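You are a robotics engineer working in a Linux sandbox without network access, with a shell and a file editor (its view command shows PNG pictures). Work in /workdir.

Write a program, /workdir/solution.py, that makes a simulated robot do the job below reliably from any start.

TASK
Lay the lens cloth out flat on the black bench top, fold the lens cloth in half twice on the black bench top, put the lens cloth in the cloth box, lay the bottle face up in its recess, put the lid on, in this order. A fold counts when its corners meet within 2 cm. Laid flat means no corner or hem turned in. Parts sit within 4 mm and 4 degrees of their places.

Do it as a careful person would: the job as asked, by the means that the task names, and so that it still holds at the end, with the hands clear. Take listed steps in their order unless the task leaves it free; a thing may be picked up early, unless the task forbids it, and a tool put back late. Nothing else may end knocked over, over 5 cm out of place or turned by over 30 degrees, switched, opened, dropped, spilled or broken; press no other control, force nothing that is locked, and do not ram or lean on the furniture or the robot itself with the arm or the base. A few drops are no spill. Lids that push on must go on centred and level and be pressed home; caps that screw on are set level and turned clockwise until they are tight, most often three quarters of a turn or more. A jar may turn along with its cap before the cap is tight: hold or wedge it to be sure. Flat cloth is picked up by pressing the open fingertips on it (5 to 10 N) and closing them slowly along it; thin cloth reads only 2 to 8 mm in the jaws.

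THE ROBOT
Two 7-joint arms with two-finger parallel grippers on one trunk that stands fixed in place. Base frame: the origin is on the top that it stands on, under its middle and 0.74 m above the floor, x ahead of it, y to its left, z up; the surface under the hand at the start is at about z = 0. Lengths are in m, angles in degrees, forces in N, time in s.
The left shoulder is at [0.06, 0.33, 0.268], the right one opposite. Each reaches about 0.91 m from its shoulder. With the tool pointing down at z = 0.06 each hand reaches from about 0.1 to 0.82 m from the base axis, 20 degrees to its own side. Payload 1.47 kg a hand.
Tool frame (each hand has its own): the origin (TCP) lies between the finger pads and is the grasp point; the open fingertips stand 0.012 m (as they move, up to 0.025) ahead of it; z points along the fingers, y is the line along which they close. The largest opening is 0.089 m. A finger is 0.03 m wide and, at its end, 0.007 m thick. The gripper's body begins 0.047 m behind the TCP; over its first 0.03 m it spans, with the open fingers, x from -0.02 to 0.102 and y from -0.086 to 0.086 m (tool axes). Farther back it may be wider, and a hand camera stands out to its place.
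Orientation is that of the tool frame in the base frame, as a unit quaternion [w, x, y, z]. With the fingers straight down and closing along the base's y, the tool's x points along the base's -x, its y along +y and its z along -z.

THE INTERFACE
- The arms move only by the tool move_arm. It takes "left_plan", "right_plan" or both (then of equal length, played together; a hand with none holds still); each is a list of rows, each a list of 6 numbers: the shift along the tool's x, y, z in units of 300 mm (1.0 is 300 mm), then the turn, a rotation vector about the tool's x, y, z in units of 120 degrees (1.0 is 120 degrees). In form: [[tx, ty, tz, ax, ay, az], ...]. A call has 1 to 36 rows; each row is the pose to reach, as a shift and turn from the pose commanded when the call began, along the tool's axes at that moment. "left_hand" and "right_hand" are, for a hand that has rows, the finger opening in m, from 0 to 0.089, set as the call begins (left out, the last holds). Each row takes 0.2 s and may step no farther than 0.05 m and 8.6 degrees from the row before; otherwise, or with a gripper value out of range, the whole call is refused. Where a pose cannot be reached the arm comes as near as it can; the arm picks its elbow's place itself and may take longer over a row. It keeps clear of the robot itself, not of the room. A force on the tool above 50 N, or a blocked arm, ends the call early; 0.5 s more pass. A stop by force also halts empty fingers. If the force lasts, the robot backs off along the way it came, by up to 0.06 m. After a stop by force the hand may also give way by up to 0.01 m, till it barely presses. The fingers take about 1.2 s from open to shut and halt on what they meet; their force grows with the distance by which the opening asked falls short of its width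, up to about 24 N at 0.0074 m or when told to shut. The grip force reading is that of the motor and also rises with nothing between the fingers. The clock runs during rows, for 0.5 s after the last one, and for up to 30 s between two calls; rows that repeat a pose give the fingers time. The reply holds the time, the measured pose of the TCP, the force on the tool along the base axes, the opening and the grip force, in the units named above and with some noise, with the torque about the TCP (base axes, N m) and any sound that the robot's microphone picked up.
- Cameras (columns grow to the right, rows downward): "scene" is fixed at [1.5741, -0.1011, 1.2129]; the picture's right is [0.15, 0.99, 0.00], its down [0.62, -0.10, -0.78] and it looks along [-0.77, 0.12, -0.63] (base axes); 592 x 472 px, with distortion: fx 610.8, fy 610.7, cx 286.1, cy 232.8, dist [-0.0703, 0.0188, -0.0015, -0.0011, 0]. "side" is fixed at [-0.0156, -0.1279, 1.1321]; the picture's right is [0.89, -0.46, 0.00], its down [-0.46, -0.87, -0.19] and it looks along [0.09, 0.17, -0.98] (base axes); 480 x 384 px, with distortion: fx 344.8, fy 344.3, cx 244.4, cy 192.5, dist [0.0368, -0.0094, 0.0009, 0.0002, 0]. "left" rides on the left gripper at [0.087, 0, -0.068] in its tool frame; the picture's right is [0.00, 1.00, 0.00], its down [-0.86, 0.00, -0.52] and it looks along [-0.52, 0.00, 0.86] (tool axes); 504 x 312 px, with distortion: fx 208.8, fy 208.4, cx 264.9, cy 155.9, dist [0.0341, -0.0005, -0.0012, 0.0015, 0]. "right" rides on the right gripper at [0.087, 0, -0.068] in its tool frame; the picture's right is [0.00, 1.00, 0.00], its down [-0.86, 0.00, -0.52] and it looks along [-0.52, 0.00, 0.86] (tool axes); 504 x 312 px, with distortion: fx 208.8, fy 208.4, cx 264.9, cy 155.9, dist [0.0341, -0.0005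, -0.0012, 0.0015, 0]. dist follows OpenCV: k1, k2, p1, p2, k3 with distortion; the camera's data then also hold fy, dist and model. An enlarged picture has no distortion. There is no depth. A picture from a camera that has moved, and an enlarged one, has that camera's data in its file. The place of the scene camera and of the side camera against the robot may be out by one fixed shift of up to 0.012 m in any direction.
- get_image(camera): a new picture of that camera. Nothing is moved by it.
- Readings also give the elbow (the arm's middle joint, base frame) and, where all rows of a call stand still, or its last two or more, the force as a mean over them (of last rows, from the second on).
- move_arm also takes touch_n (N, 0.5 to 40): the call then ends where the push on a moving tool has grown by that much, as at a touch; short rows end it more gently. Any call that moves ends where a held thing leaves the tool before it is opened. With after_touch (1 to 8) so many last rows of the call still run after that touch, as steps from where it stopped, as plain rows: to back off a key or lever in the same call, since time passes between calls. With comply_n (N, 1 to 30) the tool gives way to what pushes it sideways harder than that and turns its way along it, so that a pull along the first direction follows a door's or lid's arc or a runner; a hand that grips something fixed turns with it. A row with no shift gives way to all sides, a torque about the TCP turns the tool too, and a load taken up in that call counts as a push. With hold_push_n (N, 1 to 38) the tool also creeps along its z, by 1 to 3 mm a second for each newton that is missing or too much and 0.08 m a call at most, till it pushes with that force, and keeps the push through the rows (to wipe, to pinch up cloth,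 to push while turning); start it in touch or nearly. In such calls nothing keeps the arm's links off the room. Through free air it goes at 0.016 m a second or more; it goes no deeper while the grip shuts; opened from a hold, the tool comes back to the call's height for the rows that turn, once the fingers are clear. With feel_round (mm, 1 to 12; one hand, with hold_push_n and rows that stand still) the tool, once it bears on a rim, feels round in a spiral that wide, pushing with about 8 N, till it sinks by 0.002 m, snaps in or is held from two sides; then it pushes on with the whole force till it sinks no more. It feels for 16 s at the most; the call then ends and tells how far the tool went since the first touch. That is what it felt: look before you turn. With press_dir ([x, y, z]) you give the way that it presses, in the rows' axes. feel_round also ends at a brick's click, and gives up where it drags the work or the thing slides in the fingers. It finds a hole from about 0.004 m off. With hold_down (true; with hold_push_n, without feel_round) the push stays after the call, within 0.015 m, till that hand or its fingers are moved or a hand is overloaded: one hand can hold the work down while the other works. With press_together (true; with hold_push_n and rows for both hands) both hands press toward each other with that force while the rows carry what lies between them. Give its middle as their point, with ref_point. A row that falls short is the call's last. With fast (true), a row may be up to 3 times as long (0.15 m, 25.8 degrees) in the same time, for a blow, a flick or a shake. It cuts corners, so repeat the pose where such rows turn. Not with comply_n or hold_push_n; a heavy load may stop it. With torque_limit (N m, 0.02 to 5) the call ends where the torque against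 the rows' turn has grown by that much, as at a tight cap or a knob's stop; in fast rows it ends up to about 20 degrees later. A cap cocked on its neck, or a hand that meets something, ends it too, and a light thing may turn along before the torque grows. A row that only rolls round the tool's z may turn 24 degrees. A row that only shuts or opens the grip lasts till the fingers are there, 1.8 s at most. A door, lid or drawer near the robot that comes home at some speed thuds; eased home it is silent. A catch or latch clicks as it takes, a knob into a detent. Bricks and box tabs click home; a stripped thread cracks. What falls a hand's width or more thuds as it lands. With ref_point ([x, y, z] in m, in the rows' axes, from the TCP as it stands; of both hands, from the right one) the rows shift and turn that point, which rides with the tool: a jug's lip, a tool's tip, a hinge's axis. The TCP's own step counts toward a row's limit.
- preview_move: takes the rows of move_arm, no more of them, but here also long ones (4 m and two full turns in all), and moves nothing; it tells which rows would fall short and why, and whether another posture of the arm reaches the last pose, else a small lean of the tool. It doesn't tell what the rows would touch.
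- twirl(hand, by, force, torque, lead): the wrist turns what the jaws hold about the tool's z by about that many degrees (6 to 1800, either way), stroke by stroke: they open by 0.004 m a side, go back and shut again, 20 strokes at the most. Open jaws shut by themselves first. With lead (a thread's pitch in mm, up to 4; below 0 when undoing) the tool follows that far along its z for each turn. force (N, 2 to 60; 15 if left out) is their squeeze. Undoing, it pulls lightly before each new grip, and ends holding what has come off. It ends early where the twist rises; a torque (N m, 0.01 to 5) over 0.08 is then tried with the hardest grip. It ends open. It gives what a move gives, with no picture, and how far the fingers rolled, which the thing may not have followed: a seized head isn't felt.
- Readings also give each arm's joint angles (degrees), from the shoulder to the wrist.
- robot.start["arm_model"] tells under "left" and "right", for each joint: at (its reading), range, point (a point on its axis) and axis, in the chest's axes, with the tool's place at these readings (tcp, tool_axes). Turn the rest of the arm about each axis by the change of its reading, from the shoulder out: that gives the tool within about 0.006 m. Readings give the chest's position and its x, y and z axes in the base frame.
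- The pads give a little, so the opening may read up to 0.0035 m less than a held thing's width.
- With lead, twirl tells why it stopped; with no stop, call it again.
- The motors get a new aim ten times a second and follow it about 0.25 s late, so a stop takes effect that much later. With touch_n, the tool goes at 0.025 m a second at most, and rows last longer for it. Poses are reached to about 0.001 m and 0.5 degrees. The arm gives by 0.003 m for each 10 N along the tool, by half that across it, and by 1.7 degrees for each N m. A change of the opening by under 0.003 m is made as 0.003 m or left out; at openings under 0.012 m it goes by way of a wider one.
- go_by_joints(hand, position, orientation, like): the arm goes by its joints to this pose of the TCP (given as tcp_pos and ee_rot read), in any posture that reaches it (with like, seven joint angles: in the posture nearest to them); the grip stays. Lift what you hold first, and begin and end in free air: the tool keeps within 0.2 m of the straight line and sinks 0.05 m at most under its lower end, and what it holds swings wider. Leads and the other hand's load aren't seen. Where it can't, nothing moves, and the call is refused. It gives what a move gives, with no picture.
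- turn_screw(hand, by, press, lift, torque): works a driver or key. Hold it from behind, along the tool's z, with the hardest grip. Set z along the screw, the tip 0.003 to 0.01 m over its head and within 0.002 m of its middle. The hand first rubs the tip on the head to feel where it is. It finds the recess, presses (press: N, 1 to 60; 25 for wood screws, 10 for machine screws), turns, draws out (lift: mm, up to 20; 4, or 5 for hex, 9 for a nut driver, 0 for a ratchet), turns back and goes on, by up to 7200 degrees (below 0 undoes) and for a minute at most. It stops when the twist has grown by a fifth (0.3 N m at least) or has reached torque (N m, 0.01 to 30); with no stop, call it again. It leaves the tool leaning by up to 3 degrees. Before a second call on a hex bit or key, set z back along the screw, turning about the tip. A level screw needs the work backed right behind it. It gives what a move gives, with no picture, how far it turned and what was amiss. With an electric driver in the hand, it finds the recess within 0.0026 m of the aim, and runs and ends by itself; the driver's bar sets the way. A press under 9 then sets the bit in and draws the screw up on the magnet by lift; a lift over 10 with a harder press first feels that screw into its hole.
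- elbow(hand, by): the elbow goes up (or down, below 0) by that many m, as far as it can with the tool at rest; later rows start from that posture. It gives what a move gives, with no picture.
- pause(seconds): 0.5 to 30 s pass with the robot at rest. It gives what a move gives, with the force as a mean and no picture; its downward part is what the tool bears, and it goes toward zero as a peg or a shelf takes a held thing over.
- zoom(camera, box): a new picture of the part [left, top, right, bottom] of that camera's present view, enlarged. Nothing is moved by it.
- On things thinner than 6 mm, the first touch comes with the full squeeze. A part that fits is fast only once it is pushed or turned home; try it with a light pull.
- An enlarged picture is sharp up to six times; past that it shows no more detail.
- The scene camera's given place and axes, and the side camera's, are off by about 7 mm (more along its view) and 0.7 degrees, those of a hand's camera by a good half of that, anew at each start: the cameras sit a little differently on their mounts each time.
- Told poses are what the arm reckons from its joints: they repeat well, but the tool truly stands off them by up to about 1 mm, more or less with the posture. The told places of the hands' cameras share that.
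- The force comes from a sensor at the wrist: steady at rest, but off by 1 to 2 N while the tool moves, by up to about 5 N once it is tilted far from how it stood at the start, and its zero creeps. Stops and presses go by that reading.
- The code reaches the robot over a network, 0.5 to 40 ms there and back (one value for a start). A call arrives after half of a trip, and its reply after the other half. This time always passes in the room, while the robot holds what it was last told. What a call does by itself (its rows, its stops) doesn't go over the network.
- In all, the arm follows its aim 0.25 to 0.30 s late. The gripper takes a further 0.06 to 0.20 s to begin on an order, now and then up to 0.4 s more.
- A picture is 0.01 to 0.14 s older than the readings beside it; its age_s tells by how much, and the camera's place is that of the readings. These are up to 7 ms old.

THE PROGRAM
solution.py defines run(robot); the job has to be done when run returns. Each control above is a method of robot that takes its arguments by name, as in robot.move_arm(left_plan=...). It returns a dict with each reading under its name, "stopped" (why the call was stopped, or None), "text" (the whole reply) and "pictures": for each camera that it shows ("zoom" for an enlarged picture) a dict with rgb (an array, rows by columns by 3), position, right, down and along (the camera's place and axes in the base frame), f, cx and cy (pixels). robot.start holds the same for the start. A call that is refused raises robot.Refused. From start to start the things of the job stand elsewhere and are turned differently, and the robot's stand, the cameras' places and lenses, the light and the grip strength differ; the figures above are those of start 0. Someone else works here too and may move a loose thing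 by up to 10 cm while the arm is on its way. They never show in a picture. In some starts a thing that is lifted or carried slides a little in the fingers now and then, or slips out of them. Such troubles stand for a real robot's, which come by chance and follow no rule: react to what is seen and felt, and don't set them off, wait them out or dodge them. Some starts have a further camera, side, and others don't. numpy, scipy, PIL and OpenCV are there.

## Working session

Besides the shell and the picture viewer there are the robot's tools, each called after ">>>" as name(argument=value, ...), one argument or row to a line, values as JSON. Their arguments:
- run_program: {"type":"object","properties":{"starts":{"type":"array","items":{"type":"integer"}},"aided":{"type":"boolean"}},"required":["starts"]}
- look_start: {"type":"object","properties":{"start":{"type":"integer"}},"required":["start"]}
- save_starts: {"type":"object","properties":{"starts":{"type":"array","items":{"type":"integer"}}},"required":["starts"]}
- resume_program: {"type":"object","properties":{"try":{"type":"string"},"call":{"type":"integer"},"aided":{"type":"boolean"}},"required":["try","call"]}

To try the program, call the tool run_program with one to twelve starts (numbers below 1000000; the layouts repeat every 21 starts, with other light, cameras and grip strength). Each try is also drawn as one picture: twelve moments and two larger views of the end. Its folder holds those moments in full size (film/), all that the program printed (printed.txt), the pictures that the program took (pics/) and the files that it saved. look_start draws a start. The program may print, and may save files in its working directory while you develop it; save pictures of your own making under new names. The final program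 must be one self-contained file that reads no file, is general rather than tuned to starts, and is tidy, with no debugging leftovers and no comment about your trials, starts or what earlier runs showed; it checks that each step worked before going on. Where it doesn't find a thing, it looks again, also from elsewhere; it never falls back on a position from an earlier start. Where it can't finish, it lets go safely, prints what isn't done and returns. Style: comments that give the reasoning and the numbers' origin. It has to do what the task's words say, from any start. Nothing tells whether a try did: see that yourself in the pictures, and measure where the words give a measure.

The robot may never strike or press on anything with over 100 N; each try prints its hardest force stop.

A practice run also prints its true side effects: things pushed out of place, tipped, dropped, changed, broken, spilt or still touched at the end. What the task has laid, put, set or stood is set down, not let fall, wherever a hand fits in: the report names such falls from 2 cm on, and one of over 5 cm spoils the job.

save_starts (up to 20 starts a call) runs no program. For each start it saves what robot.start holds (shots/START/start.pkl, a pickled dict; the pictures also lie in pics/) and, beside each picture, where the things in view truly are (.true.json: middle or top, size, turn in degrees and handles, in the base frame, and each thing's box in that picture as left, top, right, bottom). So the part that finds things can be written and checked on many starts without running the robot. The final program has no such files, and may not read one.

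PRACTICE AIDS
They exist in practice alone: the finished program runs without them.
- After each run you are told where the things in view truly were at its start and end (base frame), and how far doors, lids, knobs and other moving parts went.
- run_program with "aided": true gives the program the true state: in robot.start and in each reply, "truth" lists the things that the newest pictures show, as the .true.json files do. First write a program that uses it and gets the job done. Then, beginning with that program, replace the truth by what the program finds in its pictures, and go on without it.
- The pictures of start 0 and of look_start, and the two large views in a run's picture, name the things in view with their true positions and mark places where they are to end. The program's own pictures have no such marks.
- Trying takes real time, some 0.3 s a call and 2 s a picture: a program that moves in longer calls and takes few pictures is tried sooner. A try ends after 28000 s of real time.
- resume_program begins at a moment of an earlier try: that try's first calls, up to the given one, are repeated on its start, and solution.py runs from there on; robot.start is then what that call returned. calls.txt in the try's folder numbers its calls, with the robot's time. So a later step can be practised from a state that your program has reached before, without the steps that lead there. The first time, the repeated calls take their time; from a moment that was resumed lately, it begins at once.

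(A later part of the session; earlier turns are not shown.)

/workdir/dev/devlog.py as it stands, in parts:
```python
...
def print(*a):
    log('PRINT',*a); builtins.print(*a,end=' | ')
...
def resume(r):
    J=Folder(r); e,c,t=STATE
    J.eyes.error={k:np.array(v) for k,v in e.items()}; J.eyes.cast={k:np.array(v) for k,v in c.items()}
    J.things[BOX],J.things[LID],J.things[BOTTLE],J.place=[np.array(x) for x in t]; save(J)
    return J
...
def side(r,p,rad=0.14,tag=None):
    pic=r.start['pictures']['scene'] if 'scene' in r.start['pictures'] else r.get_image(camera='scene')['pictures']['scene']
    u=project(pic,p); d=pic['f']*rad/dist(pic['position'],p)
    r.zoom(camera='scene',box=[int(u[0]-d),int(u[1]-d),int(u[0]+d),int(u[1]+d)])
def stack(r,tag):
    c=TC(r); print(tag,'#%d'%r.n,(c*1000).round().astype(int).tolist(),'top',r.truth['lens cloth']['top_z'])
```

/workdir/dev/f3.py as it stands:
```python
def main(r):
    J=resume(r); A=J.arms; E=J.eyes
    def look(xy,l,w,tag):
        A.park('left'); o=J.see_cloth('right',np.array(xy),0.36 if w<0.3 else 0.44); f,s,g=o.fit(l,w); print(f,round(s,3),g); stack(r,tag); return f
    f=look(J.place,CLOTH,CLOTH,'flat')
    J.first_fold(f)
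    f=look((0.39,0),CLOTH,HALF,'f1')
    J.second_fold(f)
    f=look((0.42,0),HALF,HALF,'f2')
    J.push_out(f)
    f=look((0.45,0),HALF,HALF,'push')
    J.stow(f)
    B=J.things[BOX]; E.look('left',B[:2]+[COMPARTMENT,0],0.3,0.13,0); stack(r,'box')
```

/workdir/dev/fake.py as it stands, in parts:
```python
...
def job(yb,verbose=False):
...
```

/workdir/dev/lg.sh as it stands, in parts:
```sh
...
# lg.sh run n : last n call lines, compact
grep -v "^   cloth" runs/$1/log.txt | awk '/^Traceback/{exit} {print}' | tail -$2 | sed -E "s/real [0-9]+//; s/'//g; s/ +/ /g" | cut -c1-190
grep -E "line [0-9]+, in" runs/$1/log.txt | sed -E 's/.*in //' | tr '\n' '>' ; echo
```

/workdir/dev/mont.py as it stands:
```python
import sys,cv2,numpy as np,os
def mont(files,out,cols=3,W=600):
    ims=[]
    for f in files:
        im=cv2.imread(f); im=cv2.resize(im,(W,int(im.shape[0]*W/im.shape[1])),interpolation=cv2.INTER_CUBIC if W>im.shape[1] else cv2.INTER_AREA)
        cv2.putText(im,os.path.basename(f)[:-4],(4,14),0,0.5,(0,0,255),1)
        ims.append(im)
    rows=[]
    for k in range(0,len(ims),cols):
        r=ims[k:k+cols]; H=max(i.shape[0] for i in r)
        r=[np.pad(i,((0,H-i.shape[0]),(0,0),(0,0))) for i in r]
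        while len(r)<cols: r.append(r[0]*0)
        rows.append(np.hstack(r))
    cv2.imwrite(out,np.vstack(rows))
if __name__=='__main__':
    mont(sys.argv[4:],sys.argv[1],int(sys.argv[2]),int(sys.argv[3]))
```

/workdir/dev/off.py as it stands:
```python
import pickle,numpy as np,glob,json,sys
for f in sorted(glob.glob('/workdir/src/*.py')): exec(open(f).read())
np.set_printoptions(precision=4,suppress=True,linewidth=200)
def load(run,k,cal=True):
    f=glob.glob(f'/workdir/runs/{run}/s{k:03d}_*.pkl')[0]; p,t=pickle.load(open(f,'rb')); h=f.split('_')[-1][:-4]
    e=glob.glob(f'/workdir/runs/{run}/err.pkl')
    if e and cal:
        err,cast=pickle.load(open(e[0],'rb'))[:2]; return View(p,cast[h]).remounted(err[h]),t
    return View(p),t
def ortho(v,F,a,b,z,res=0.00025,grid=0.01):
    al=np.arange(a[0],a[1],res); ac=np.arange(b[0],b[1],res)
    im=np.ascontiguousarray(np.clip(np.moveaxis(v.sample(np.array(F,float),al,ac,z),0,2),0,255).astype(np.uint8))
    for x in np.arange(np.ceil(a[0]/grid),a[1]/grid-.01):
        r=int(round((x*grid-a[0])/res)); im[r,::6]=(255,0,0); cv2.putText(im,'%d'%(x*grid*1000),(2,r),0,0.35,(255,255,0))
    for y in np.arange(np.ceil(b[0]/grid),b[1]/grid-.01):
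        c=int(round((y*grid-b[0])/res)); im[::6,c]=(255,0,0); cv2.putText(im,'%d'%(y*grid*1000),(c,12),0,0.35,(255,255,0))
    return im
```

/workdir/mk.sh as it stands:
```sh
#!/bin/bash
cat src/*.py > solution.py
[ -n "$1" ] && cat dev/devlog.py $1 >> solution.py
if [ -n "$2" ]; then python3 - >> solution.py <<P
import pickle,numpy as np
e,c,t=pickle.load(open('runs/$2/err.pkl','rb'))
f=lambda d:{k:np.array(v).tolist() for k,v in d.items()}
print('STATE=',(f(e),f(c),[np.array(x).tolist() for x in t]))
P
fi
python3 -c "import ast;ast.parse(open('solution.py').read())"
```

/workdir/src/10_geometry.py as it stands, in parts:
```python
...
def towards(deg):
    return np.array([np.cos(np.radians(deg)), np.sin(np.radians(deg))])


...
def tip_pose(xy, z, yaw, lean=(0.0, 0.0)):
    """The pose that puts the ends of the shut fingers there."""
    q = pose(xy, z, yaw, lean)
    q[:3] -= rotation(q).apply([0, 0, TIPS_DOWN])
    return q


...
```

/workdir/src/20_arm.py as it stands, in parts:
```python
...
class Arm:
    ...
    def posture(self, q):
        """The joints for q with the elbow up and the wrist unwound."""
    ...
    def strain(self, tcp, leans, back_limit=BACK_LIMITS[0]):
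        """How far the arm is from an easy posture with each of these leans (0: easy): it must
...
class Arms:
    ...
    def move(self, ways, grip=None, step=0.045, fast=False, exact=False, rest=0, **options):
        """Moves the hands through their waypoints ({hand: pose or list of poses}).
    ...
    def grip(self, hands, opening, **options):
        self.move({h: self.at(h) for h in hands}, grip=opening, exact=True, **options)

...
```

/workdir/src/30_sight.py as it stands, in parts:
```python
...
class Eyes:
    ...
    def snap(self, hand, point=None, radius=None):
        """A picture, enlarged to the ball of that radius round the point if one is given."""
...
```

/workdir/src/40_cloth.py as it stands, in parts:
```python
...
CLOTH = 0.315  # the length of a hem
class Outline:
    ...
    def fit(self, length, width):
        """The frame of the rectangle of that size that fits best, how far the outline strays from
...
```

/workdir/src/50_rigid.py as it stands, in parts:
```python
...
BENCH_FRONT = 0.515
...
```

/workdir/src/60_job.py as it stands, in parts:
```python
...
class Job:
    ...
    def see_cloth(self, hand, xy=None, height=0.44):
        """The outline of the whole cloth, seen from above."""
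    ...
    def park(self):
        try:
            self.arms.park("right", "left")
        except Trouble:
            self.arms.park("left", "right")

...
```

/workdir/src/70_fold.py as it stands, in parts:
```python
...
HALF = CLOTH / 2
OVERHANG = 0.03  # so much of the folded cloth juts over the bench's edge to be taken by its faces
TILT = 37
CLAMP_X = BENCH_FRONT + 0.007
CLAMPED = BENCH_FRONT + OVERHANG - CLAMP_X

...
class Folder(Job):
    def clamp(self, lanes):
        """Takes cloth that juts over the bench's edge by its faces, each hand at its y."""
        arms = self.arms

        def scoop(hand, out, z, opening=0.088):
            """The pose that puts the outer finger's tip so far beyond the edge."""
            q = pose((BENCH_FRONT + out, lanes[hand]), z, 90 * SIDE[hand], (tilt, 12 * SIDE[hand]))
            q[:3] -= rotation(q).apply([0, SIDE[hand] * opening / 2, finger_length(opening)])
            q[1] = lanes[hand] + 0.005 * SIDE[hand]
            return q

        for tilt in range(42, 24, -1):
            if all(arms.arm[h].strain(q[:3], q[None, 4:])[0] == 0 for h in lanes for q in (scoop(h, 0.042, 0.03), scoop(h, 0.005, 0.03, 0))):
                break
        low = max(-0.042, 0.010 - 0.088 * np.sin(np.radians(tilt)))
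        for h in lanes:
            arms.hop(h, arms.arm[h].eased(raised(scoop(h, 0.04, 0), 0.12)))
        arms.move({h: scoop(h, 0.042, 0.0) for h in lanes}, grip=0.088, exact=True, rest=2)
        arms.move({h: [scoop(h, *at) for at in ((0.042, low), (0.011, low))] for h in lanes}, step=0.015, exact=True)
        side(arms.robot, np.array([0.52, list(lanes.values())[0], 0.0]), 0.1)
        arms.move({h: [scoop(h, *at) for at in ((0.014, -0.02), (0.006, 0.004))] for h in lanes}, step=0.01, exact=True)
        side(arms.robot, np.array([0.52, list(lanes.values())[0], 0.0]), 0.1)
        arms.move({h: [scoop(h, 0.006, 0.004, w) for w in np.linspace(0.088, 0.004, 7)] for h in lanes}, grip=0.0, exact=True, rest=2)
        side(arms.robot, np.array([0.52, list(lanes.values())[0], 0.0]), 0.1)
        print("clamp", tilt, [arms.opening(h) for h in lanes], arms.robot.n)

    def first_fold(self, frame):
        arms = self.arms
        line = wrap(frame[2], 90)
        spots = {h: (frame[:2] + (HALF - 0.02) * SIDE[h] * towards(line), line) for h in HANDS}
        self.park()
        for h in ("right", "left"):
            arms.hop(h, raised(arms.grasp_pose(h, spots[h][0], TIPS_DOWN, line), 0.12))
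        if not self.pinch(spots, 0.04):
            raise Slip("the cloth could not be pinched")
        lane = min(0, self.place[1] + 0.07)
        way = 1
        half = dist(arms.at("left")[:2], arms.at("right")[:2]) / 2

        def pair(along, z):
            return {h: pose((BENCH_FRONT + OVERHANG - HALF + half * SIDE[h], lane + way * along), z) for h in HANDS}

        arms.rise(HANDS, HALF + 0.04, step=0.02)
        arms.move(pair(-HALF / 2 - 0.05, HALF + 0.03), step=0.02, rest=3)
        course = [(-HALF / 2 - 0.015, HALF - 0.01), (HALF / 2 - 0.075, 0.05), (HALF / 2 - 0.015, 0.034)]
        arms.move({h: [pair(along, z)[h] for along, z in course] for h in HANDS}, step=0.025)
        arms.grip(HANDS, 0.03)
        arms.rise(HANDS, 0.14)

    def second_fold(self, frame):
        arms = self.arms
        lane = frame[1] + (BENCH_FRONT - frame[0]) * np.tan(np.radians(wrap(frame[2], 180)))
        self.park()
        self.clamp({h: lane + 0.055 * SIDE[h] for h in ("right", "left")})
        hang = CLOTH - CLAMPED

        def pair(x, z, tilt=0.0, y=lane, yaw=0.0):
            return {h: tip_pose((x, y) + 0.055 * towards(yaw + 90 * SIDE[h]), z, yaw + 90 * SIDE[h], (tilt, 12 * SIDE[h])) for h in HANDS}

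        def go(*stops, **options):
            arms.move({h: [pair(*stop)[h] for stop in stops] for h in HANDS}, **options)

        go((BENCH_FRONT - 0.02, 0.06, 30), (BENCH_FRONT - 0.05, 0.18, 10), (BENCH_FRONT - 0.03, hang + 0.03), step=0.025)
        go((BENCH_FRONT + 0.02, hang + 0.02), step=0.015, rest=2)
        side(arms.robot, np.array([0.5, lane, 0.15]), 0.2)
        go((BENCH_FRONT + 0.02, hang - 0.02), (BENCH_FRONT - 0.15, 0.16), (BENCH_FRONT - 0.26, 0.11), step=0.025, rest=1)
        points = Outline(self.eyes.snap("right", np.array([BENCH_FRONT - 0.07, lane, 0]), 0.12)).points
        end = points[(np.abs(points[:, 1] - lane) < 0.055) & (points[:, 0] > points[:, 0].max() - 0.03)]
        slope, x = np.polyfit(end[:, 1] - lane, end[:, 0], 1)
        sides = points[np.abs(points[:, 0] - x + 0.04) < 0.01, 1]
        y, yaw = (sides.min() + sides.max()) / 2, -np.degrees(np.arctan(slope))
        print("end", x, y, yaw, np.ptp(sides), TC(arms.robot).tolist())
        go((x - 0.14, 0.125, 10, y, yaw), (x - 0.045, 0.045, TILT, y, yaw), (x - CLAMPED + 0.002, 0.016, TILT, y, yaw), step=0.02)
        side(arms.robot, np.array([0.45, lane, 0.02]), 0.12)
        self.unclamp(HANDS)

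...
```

View /tmp/m.png

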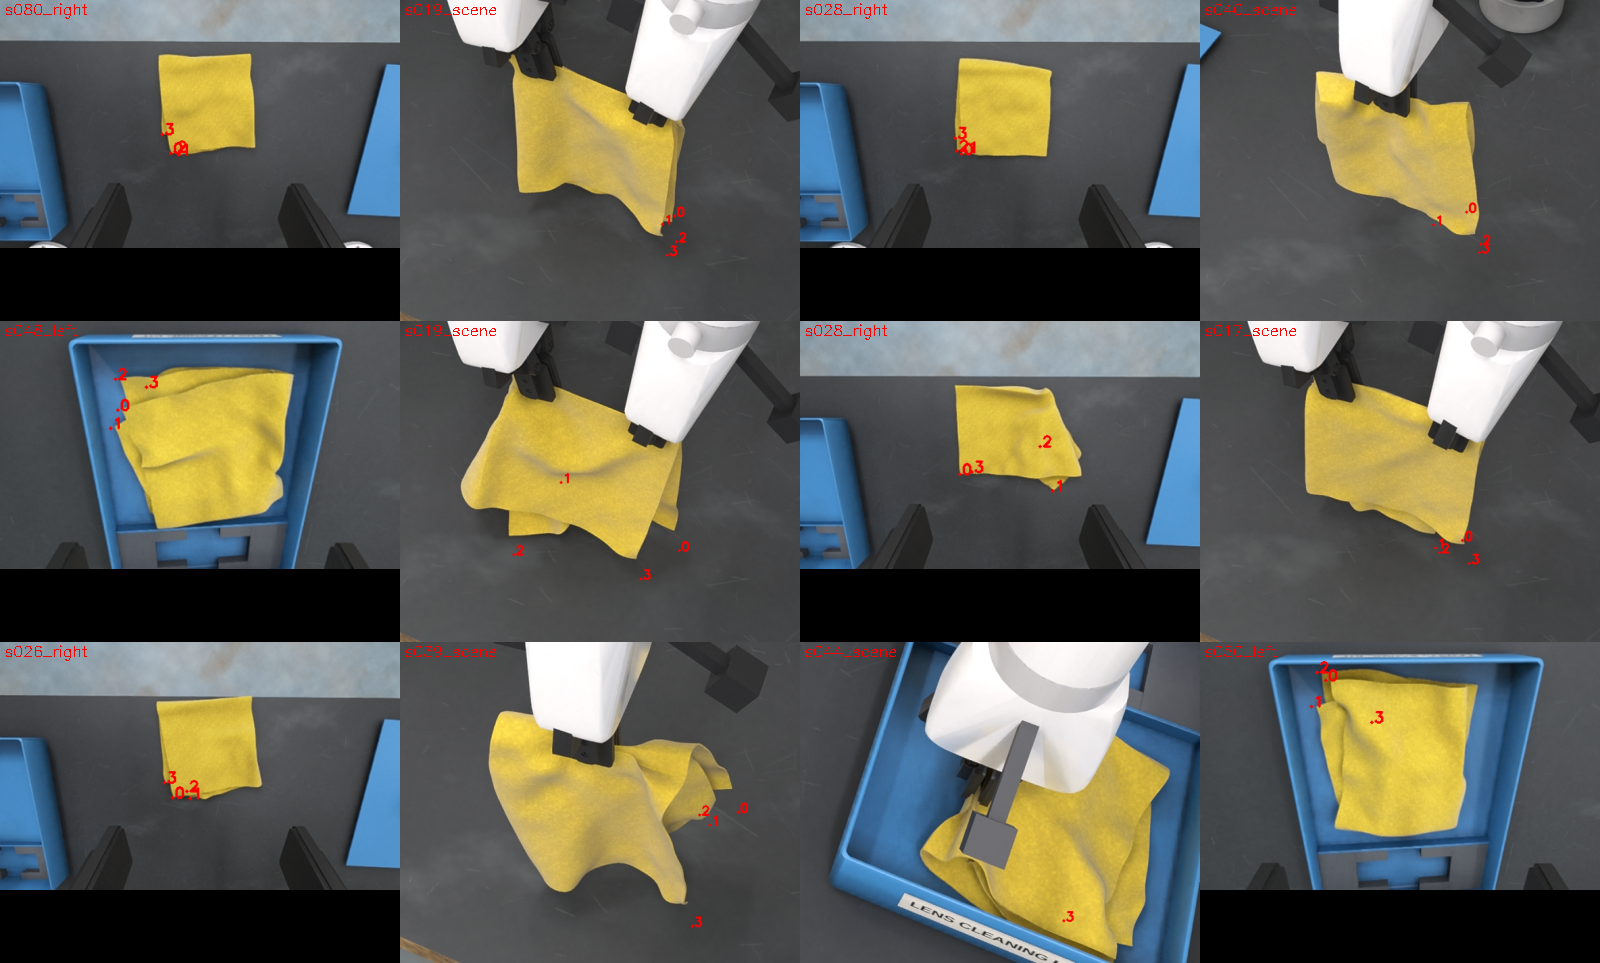

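```bash
cd /workdir && python3 - <<'E'
s=open('src/70_fold.py').read()
a=s.index("        side(arms.robot, np.array([0.52, list"); b=s.index("    def first_fold")
s=s[:a]+'''        arms.move({h: [scoop(h, *at) for at in ((0.015, -0.02), (0.008, 0.003))] for h in lanes}, step=0.01, exact=True)
        for h in lanes: self.eyes.snap(h, np.array([0.52, lanes[h], 0]), 0.07)
        for opening in (0.07, 0.05, 0.032, 0.016):
            arms.move({h: scoop(h, 0.008, 0.003, opening) for h in lanes}, grip=opening, exact=True, rest=1)
        for h in lanes: self.eyes.snap(h, np.array([0.52, lanes[h], 0]), 0.07)
        arms.grip(list(lanes), 0.0)
        for h in lanes: self.eyes.snap(h, np.array([0.52, lanes[h], 0]), 0.07)
        print("clamp", tilt, [arms.opening(h) for h in lanes], arms.robot.n)

'''+s[b:]
open('src/70_fold.py','w').write(s)
E
cat > dev/f4.py <<'E'
def main(r):
    J=resume(r); A=J.arms; E=J.eyes
    def look(xy,l,w,tag):
        A.park('left'); o=J.see_cloth('right',np.array(xy),0.36 if w<0.3 else 0.44); f,s,g=o.fit(l,w); print(f,round(s,3),g); stack(r,tag); return f
    f=look((0.39,0),CLOTH,HALF,'f1')
    J.second_fold(f)
    f=look((0.42,0),HALF,HALF,'f2')
E
./mk.sh dev/f4.py 024_start2
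```

```text
(no output)
```

>>> resume_program(
  try="041_start2",
  call=219,
  aided=true,
)

```text
start 2: the program ran to its end; ended at 398 s after 37 calls; force stops 0; side effects: none; picture: runs/043_start2/film.png
truly, at the start (base frame, m): lens cloth middle [0.244, 0.02, 0.02], its own corners [[0.269, -0.047, 0.001], [0.246, 0.034, 0.001], [0.214, 0.162, 0.001], [0.307, 0.046, 0.001]], 20% lying open; black bench top top [0.165, 0.03, 0.0], turned 90.0 degrees; cloth box top [0.343, 0.38, 0.004], turned 90.0 degrees; cleaner bottle middle [0.023, -0.206, 0.014], turned -93.0 degrees; box lid middle [0.331, -0.409, 0.019], turned 87.0 degrees; cloth box middle [0.305, 0.38, 0.025], turned 90.0 degrees
truly, at the end (base frame, m): lens cloth middle [0.427, 0.0, 0.005], its own corners [[0.487, -0.071, 0.002], [0.478, -0.079, 0.004], [0.513, -0.082, 0.008], [0.511, -0.079, 0.006]], 28% lying open; black bench top top [0.165, 0.03, 0.0], turned 90.0 degrees; cloth box top [0.343, 0.38, 0.004], turned 90.0 degrees; cleaner bottle middle [0.023, -0.206, 0.014], turned -93.0 degrees; box lid middle [0.331, -0.409, 0.019], turned 87.0 degrees; cloth box middle [0.305, 0.38, 0.025], turned 90.0 degrees; yellow test lead middle [0.373, 0.786, 0.003]; yellow lead plug middle [0.253, 0.764, 0.006], turned 90.0 degrees
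[ 0.377  0.002 -0.085] 0.014 [0.007 0.004 0.01  0.008] | f1 #4 [[227, -75, 1], [235, -76, 11], [539, -74, -19], [537, -69, -20]] top 0.014 | clamp 42 [0.0115, 0.0031] 21 | end 0.48854932301901316 0.00518698382067681 -3.7994094845279425 0.16289948175057778 [[0.486, -0.069, 0.003], [0.477, -0.077, 0.007], [0.258, -0.069, 0.137], [0.258, -0.067, 0.124]] | [  0.431   0.002 176.778] 0.012 [0.005 0.002 0.001 0.005] | f2 #37 [[487, -71, 2], [478, -79, 4], [513, -82, 8], [511, -79, 6]] top 0.023 |
```

```bash
cd /workdir && python3 dev/mont.py /tmp/m.png 4 400 $(ls runs/043_start2/s*.png | tail -n +2); sed -n '/#9 /,$p' runs/043_start2/log.txt | sed -E "s/real [0-9]+//; s/'//g; s/ +/ /g; s/ j \[.*//" | cut -c1-150 | grep -v zoom | head -60
```

```text
[#9 368s ] move_arm {right_plan: 6, left_plan: 6}
 left [ 0.501 0.061 -0.003 89.913 42.019 11.591] F [-0.5, -1.0, -0.8] w 0.088 0.1
 right [ 0.501 -0.059 -0.003 -90. 42.183 -11.957] F [0.2, 0.3, 1.3] w 0.0887 0.1
[#10 370s ] move_arm {right_plan: 6, left_plan: 6}
 left [ 0.499 0.061 0.042 89.825 42.279 11.808] F [-0.3, -1.0, -0.7] w 0.088 0.1
 right [ 0.499 -0.059 0.041 -90.087 41.915 -12.07 ] F [-0.2, 0.8, 1.9] w 0.0887 0.0
 cloth [[0.227, -0.075, 0.001], [0.235, -0.076, 0.011], [0.533, -0.073, 0.021], [0.533, -0.066, 0.013]] 0.5 top 0.027
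 cloth [[0.227, -0.075, 0.001], [0.235, -0.076, 0.011], [0.533, -0.073, 0.021], [0.533, -0.066, 0.013]] 0.5 top 0.027
[#13 371s ] move_arm {right_plan: 2, left_plan: 2, right_hand: 0.07, left_hand: 0.07}
 left [ 0.51 0.062 0.039 90.175 41.999 12.52 ] F [-0.6, -0.9, -0.7] w 0.0701 0.0
 right [ 0.509 -0.058 0.04 -90.087 41.915 -12.07 ] F [-0.1, 0.6, 2.2] w 0.0701 0.0
[#14 372s ] move_arm {right_plan: 2, left_plan: 2, right_hand: 0.05, left_hand: 0.05}
 left [ 0.52 0.062 0.037 89.826 41.921 11.636] F [-0.7, -1.1, -0.6] w 0.0499 0.1
 right [ 0.52 -0.058 0.037 -90.087 41.915 -12.07 ] F [-0.2, 0.5, 1.8] w 0.0499 0.2
[#15 372s ] move_arm {right_plan: 2, left_plan: 2, right_hand: 0.032, left_hand: 0.032}
 left [ 0.527 0.061 0.032 90.349 42.141 12.251] F [-0.4, -0.8, -0.6] w 0.0319 0.0
 right [ 0.528 -0.059 0.032 -89.564 42.051 -11.628] F [-0.1, 0.7, 1.7] w 0.0319 0.0
[#16 374s ] move_arm {right_plan: 2, left_plan: 2, right_hand: 0.016, left_hand: 0.016}
 left [ 0.535 0.062 0.028 90. 41.817 12.114] F [-0.6, -0.9, -0.5] w 0.0164 0.0
 right [ 0.534 -0.058 0.027 -90.087 41.915 -12.07 ] F [-0.3, 0.8, 1.9] w 0.0161 0.2
 cloth [[0.227, -0.075, 0.001], [0.235, -0.076, 0.011], [0.538, -0.069, 0.02], [0.531, -0.066, 0.012]] 0.5 top 0.025
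 cloth [[0.227, -0.075, 0.001], [0.235, -0.076, 0.011], [0.538, -0.069, 0.02], [0.531, -0.066, 0.012]] 0.5 top 0.025
[#19 375s ] move_arm {right_plan: 1, left_plan: 1, right_hand: 0.0, left_hand: 0.0}
 left [ 0.535 0.062 0.027 89.913 41.856 12.09 ] F [-0.4, -1.1, -0.6] w 0.0031 27.9
 right [ 0.534 -0.058 0.027 -90.087 41.915 -12.07 ] F [-0.5, 0.6, 2.2] w 0.0115 27.1
 cloth [[0.23, -0.077, 0.001], [0.239, -0.078, 0.011], [0.537, -0.069, 0.022], [0.529, -0.066, 0.014]] 0.5 top 0.03
 cloth [[0.23, -0.077, 0.001], [0.239, -0.078, 0.011], [0.537, -0.069, 0.022], [0.529, -0.066, 0.014]] 0.5 top 0.03
PRINT clamp 42 [0.0115, 0.0031] 21
[#22 379s ] move_arm {left_plan: 15, right_plan: 15}
 left [ 0.484 0.062 0.347 89.837 0.098 12.098] F [-0.3, -1.0, -0.7] w 0.0031 28.3
 right [ 0.485 -0.059 0.348 -90.081 0.073 -11.607] F [-0.5, 0.3, 0.2] w 0.0112 25.8
[#23 381s ] move_arm {left_plan: 6, right_plan: 6}
 left [ 0.536 0.062 0.338 90.244 -0.269 11.767] F [-0.5, -0.9, -0.8] w 0.0031 28.1
 right [ 0.536 -0.059 0.337 -90. -0.244 -12.26 ] F [-0.5, 0.3, 0.2] w 0.0112 25.8
[#24 381s ] get_image {camera: scene}
 cloth [[0.525, -0.072, 0.022], [0.506, -0.074, 0.033], [0.54, -0.069, 0.337], [0.541, -0.067, 0.325]] 0.05 top 0.34
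[#26 385s ] move_arm {left_plan: 17, right_plan: 17}
 left [ 0.254 0.063 0.136 89.756 0.35 12.17 ] F [-0.1, -1.0, -0.7] w 0.0031 28.5
 right [ 0.254 -0.058 0.137 -90.163 0.308 -12.018] F [0.1, 0.4, 0.4] w 0.0112 24.8
 cloth [[0.486, -0.069, 0.003], [0.477, -0.077, 0.007], [0.258, -0.069, 0.137], [0.258, -0.067, 0.124]] 0.39 top 0.139
PRINT end 0.48854932301901316 0.00518698382067681 -3.7994094845279425 0.16289948175057778 [[0.486, -0.069, 0.003], [0.477, -0.077, 0.007], [0.258, -0.
[#28 388s ] move_arm {left_plan: 15, right_plan: 15}
 left [ 0.487 0.066 0.038 86.05 36.686 11.874] F [-0.5, -0.8, -0.5] w 0.0031 28.0
 right [ 0.48 -0.054 0.037 -93.695 36.898 -11.854] F [-0.3, 0.6, 2.0] w 0.0115 25.8
[#29 388s ] get_image {camera: scene}
 cloth [[0.486, -0.07, 0.004], [0.477, -0.077, 0.008], [0.484, -0.065, 0.034], [0.476, -0.063, 0.024]] 0.26 top 0.041
[#31 390s ] move_arm {left_plan: 1, right_plan: 1, left_hand: 0.016, right_hand: 0.016}
 left [ 0.487 0.065 0.037 86.05 36.684 11.71 ] F [-0.5, -0.7, -0.5] w 0.0161 0.0
 right [ 0.48 -0.054 0.036 -93.695 36.898 -11.854] F [-0.3, 0.6, 1.6] w 0.0164 0.1
[#32 391s ] move_arm {left_plan: 4, right_plan: 4}
 left [ 0.517 0.075 0.075 86.05 36.684 11.71 ] F [-0.6, -0.8, -0.6] w 0.0161 0.1
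 right [ 0.509 -0.065 0.076 -93.695 36.898 -11.854] F [-0.7, 0.4, 1.6] w 0.0164 0.0
[#33 392s ] move_arm {left_plan: 2, right_plan: 2}
 left [ 0.516 0.075 0.131 86.139 36.574 11.817] F [-0.7, -0.9, -0.5] w 0.0161 0.0
 right [ 0.51 -0.065 0.13 -93.695 36.817 -11.935] F [-0.3, 0.9, 1.7] w 0.0164 0.1
[#34 395s ] go_by_joints {}
 left [ 0.419 0.45 0.26 0. 0.115 -0.115] F [-0.3, -0.8, -0.8] w 0.0161 0.2
[#35 397s ] go_by_joints {}
 right [ 0.383 0. 0.268 0.116 -18.189 -0.134] F [0.2, -0.4, -0.4] w 0.0164 0.0
[#36 398s ] move_arm {right_plan: 1, right_hand: 0.089}
```

View /tmp/m.png

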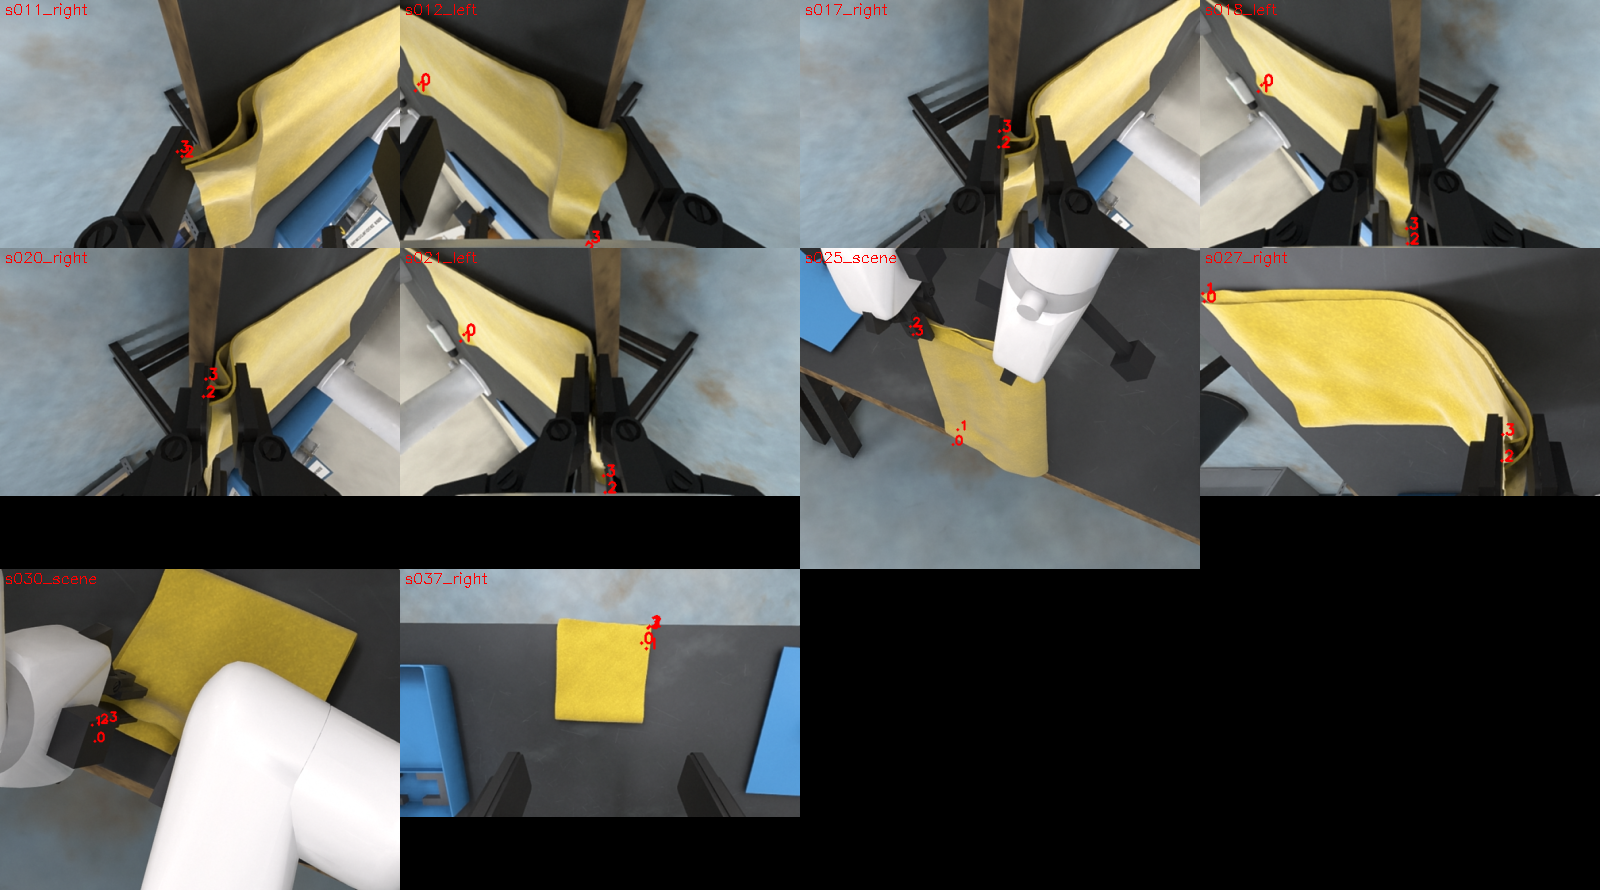

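```bash
cd /workdir && python3 - <<'E'
s=open('src/70_fold.py').read()
s=s.replace("((0.015, -0.02), (0.008, 0.003))","((0.020, -0.018), (0.016, 0.004))").replace("scoop(h, 0.008, 0.003, opening)","scoop(h, 0.016, 0.004, opening)").replace("scoop(h, 0.005, 0.03, 0)","scoop(h, 0.016, 0.03, 0)")
s=s.replace("""        for h in lanes: self.eyes.snap(h, np.array([0.52, lanes[h], 0]), 0.07)
        arms.grip(list(lanes), 0.0)""","""        arms.grip(list(lanes), 0.0)""")
s=s.replace("CLAMPED = BENCH_FRONT + OVERHANG - CLAMP_X","CLAMPED = 0.018").replace("CLAMP_X = BENCH_FRONT + 0.007\n","")
s=s.replace("x - CLAMPED + 0.002","x - CLAMPED - 0.003")
open('src/70_fold.py','w').write(s)
s=open('dev/f3.py').read()
s=s.replace("""    f=look(J.place,CLOTH,CLOTH,'flat')
    J.first_fold(f)
""","")
open('dev/f4.py','w').write(s)
E
./mk.sh dev/f4.py 024_start2
```

```text
(no output)
```

>>> resume_program(
  try="041_start2",
  call=219,
  aided=true,
)

```text
start 2: the program ran to its end; ended at 388 s after 26 calls; force stops 0; side effects: lens cloth is still touched; picture: runs/044_start2/film.png
truly, at the start (base frame, m): lens cloth middle [0.244, 0.02, 0.02], its own corners [[0.269, -0.047, 0.001], [0.246, 0.034, 0.001], [0.214, 0.162, 0.001], [0.307, 0.046, 0.001]], 20% lying open; black bench top top [0.165, 0.03, 0.0], turned 90.0 degrees; cloth box top [0.343, 0.38, 0.004], turned 90.0 degrees; cleaner bottle middle [0.023, -0.206, 0.014], turned -93.0 degrees; box lid middle [0.331, -0.409, 0.019], turned 87.0 degrees; cloth box middle [0.305, 0.38, 0.025], turned 90.0 degrees
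truly, at the end (base frame, m): lens cloth middle [0.399, 0.025, 0.018], its own corners [[0.516, 0.01, 0.001], [0.498, -0.106, 0.006], [0.326, -0.049, 0.138], [0.368, 0.139, 0.012]], 42% lying open; black bench top top [0.165, 0.03, 0.0], turned 90.0 degrees; cloth box top [0.343, 0.38, 0.004], turned 90.0 degrees; cleaner bottle middle [0.023, -0.206, 0.014], turned -93.0 degrees; box lid middle [0.331, -0.409, 0.019], turned 87.0 degrees; cloth box middle [0.305, 0.38, 0.025], turned 90.0 degrees
[ 0.377  0.002 -0.085] 0.014 [0.007 0.004 0.01  0.008] | f1 #4 [[227, -75, 1], [235, -76, 11], [539, -74, -19], [537, -69, -20]] top 0.014 | clamp 41 [0.0019, 0.0015] 19 | end 0.513098577379581 0.013624917512212759 -36.04108024617754 0.23129704620490626 [[0.515, 0.01, 0.001], [0.499, -0.106, 0.006], [0.255, -0.071, 0.121], [0.357, 0.133, 0.009]] | EXC Slip('stopped in row 8 (left hand): the held thing left the tool; the commanded pose is now the meas
```

```bash
cd /workdir && python3 dev/mont.py /tmp/m.png 4 400 $(ls runs/044_start2/s*.png | tail -n +2 | head -4); sed -n '/#10 /,$p' runs/044_start2/log.txt | grep -E "cloth" | uniq| head -4
```

```text
   cloth [[0.227, -0.075, 0.001], [0.235, -0.076, 0.011], [0.526, -0.073, 0.014], [0.526, -0.067, 0.005]] 0.51 top 0.023
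   cloth [[0.227, -0.075, 0.001], [0.235, -0.076, 0.011], [0.533, -0.072, 0.017], [0.541, -0.068, -0.01]] 0.51 top 0.017
   cloth [[0.502, 0.006, 0.003], [0.494, -0.085, 0.021], [0.536, -0.072, 0.33], [0.479, 0.059, 0.158]] 0.13 top 0.33
   cloth [[0.515, 0.01, 0.001], [0.499, -0.106, 0.006], [0.255, -0.071, 0.121], [0.357, 0.133, 0.009]] 0.52 top 0.121
```

View /tmp/m.png

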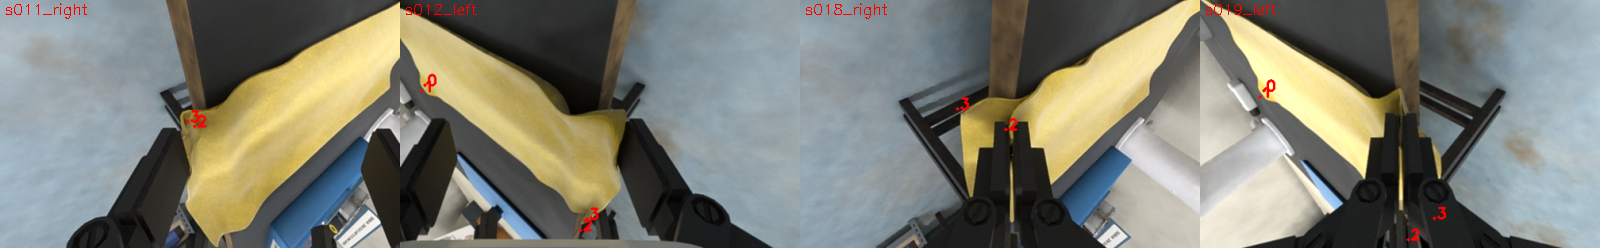

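```bash
cd /workdir && cat > dev/t12.py <<'E'
exec(open('/workdir/dev/fake.py').read())
J=job(0.03); A=J.arms
h='left'; arm=A.arm[h]
print(arm.upper+arm.fore,arm.hand_length,arm.wrist_offset)
for y in (-0.05,0.0,0.055):
  for psi in (30,40,45,50,60,70):
    best=None
    for t in range(40,91,5):
        q=tip_pose((0.545,y),0.0,psi-90,t*towards(psi))
        if arm.strain(q[:3],q[None,4:])[0]==0: best=(t,q)
        else: break
    if best: t,q=best; print(y,psi,t,arm.posture(q).round().astype(int))
    else: print(y,psi,None)
E
python3 dev/t12.py
```

```text
0.6489100066092415 0.24679982000000003 0.07609592673836509
-0.05 30 None
-0.05 40 50 [ 20  69   2  53  40  88 -41]
-0.05 45 55 [ 18  68   2  57  46  87 -42]
-0.05 50 65 [ 15  71   2  57  55  91 -43]
-0.05 60 90 [ 11  83   2  53  74 102 -48]
-0.05 70 90 [ 12  73  -1  74  84  95 -57]
0.0 30 40 [ 20  62   2  60  29  86 -48]
0.0 40 55 [ 15  69   2  55  41  94 -46]
0.0 45 65 [ 12  74   2  51  49  98 -45]
0.0 50 70 [ 10  73   1  57  55  97 -47]
0.0 60 90 [  6  81   1  57  71 105 -50]
0.0 70 90 [  8  71  -2  76  80  98 -58]
0.055 30 45 [ 14  62   2  61  29  92 -53]
0.055 40 60 [  9  71   2  53  41 100 -50]
0.055 45 65 [  7  71   1  56  46 100 -50]
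0.055 50 75 [  4  76   1  54  54 104 -49]
0.055 60 90 [  1  80   1  59  67 108 -52]
0.055 70 90 [  2  71  -3  77  75 102 -60]
```

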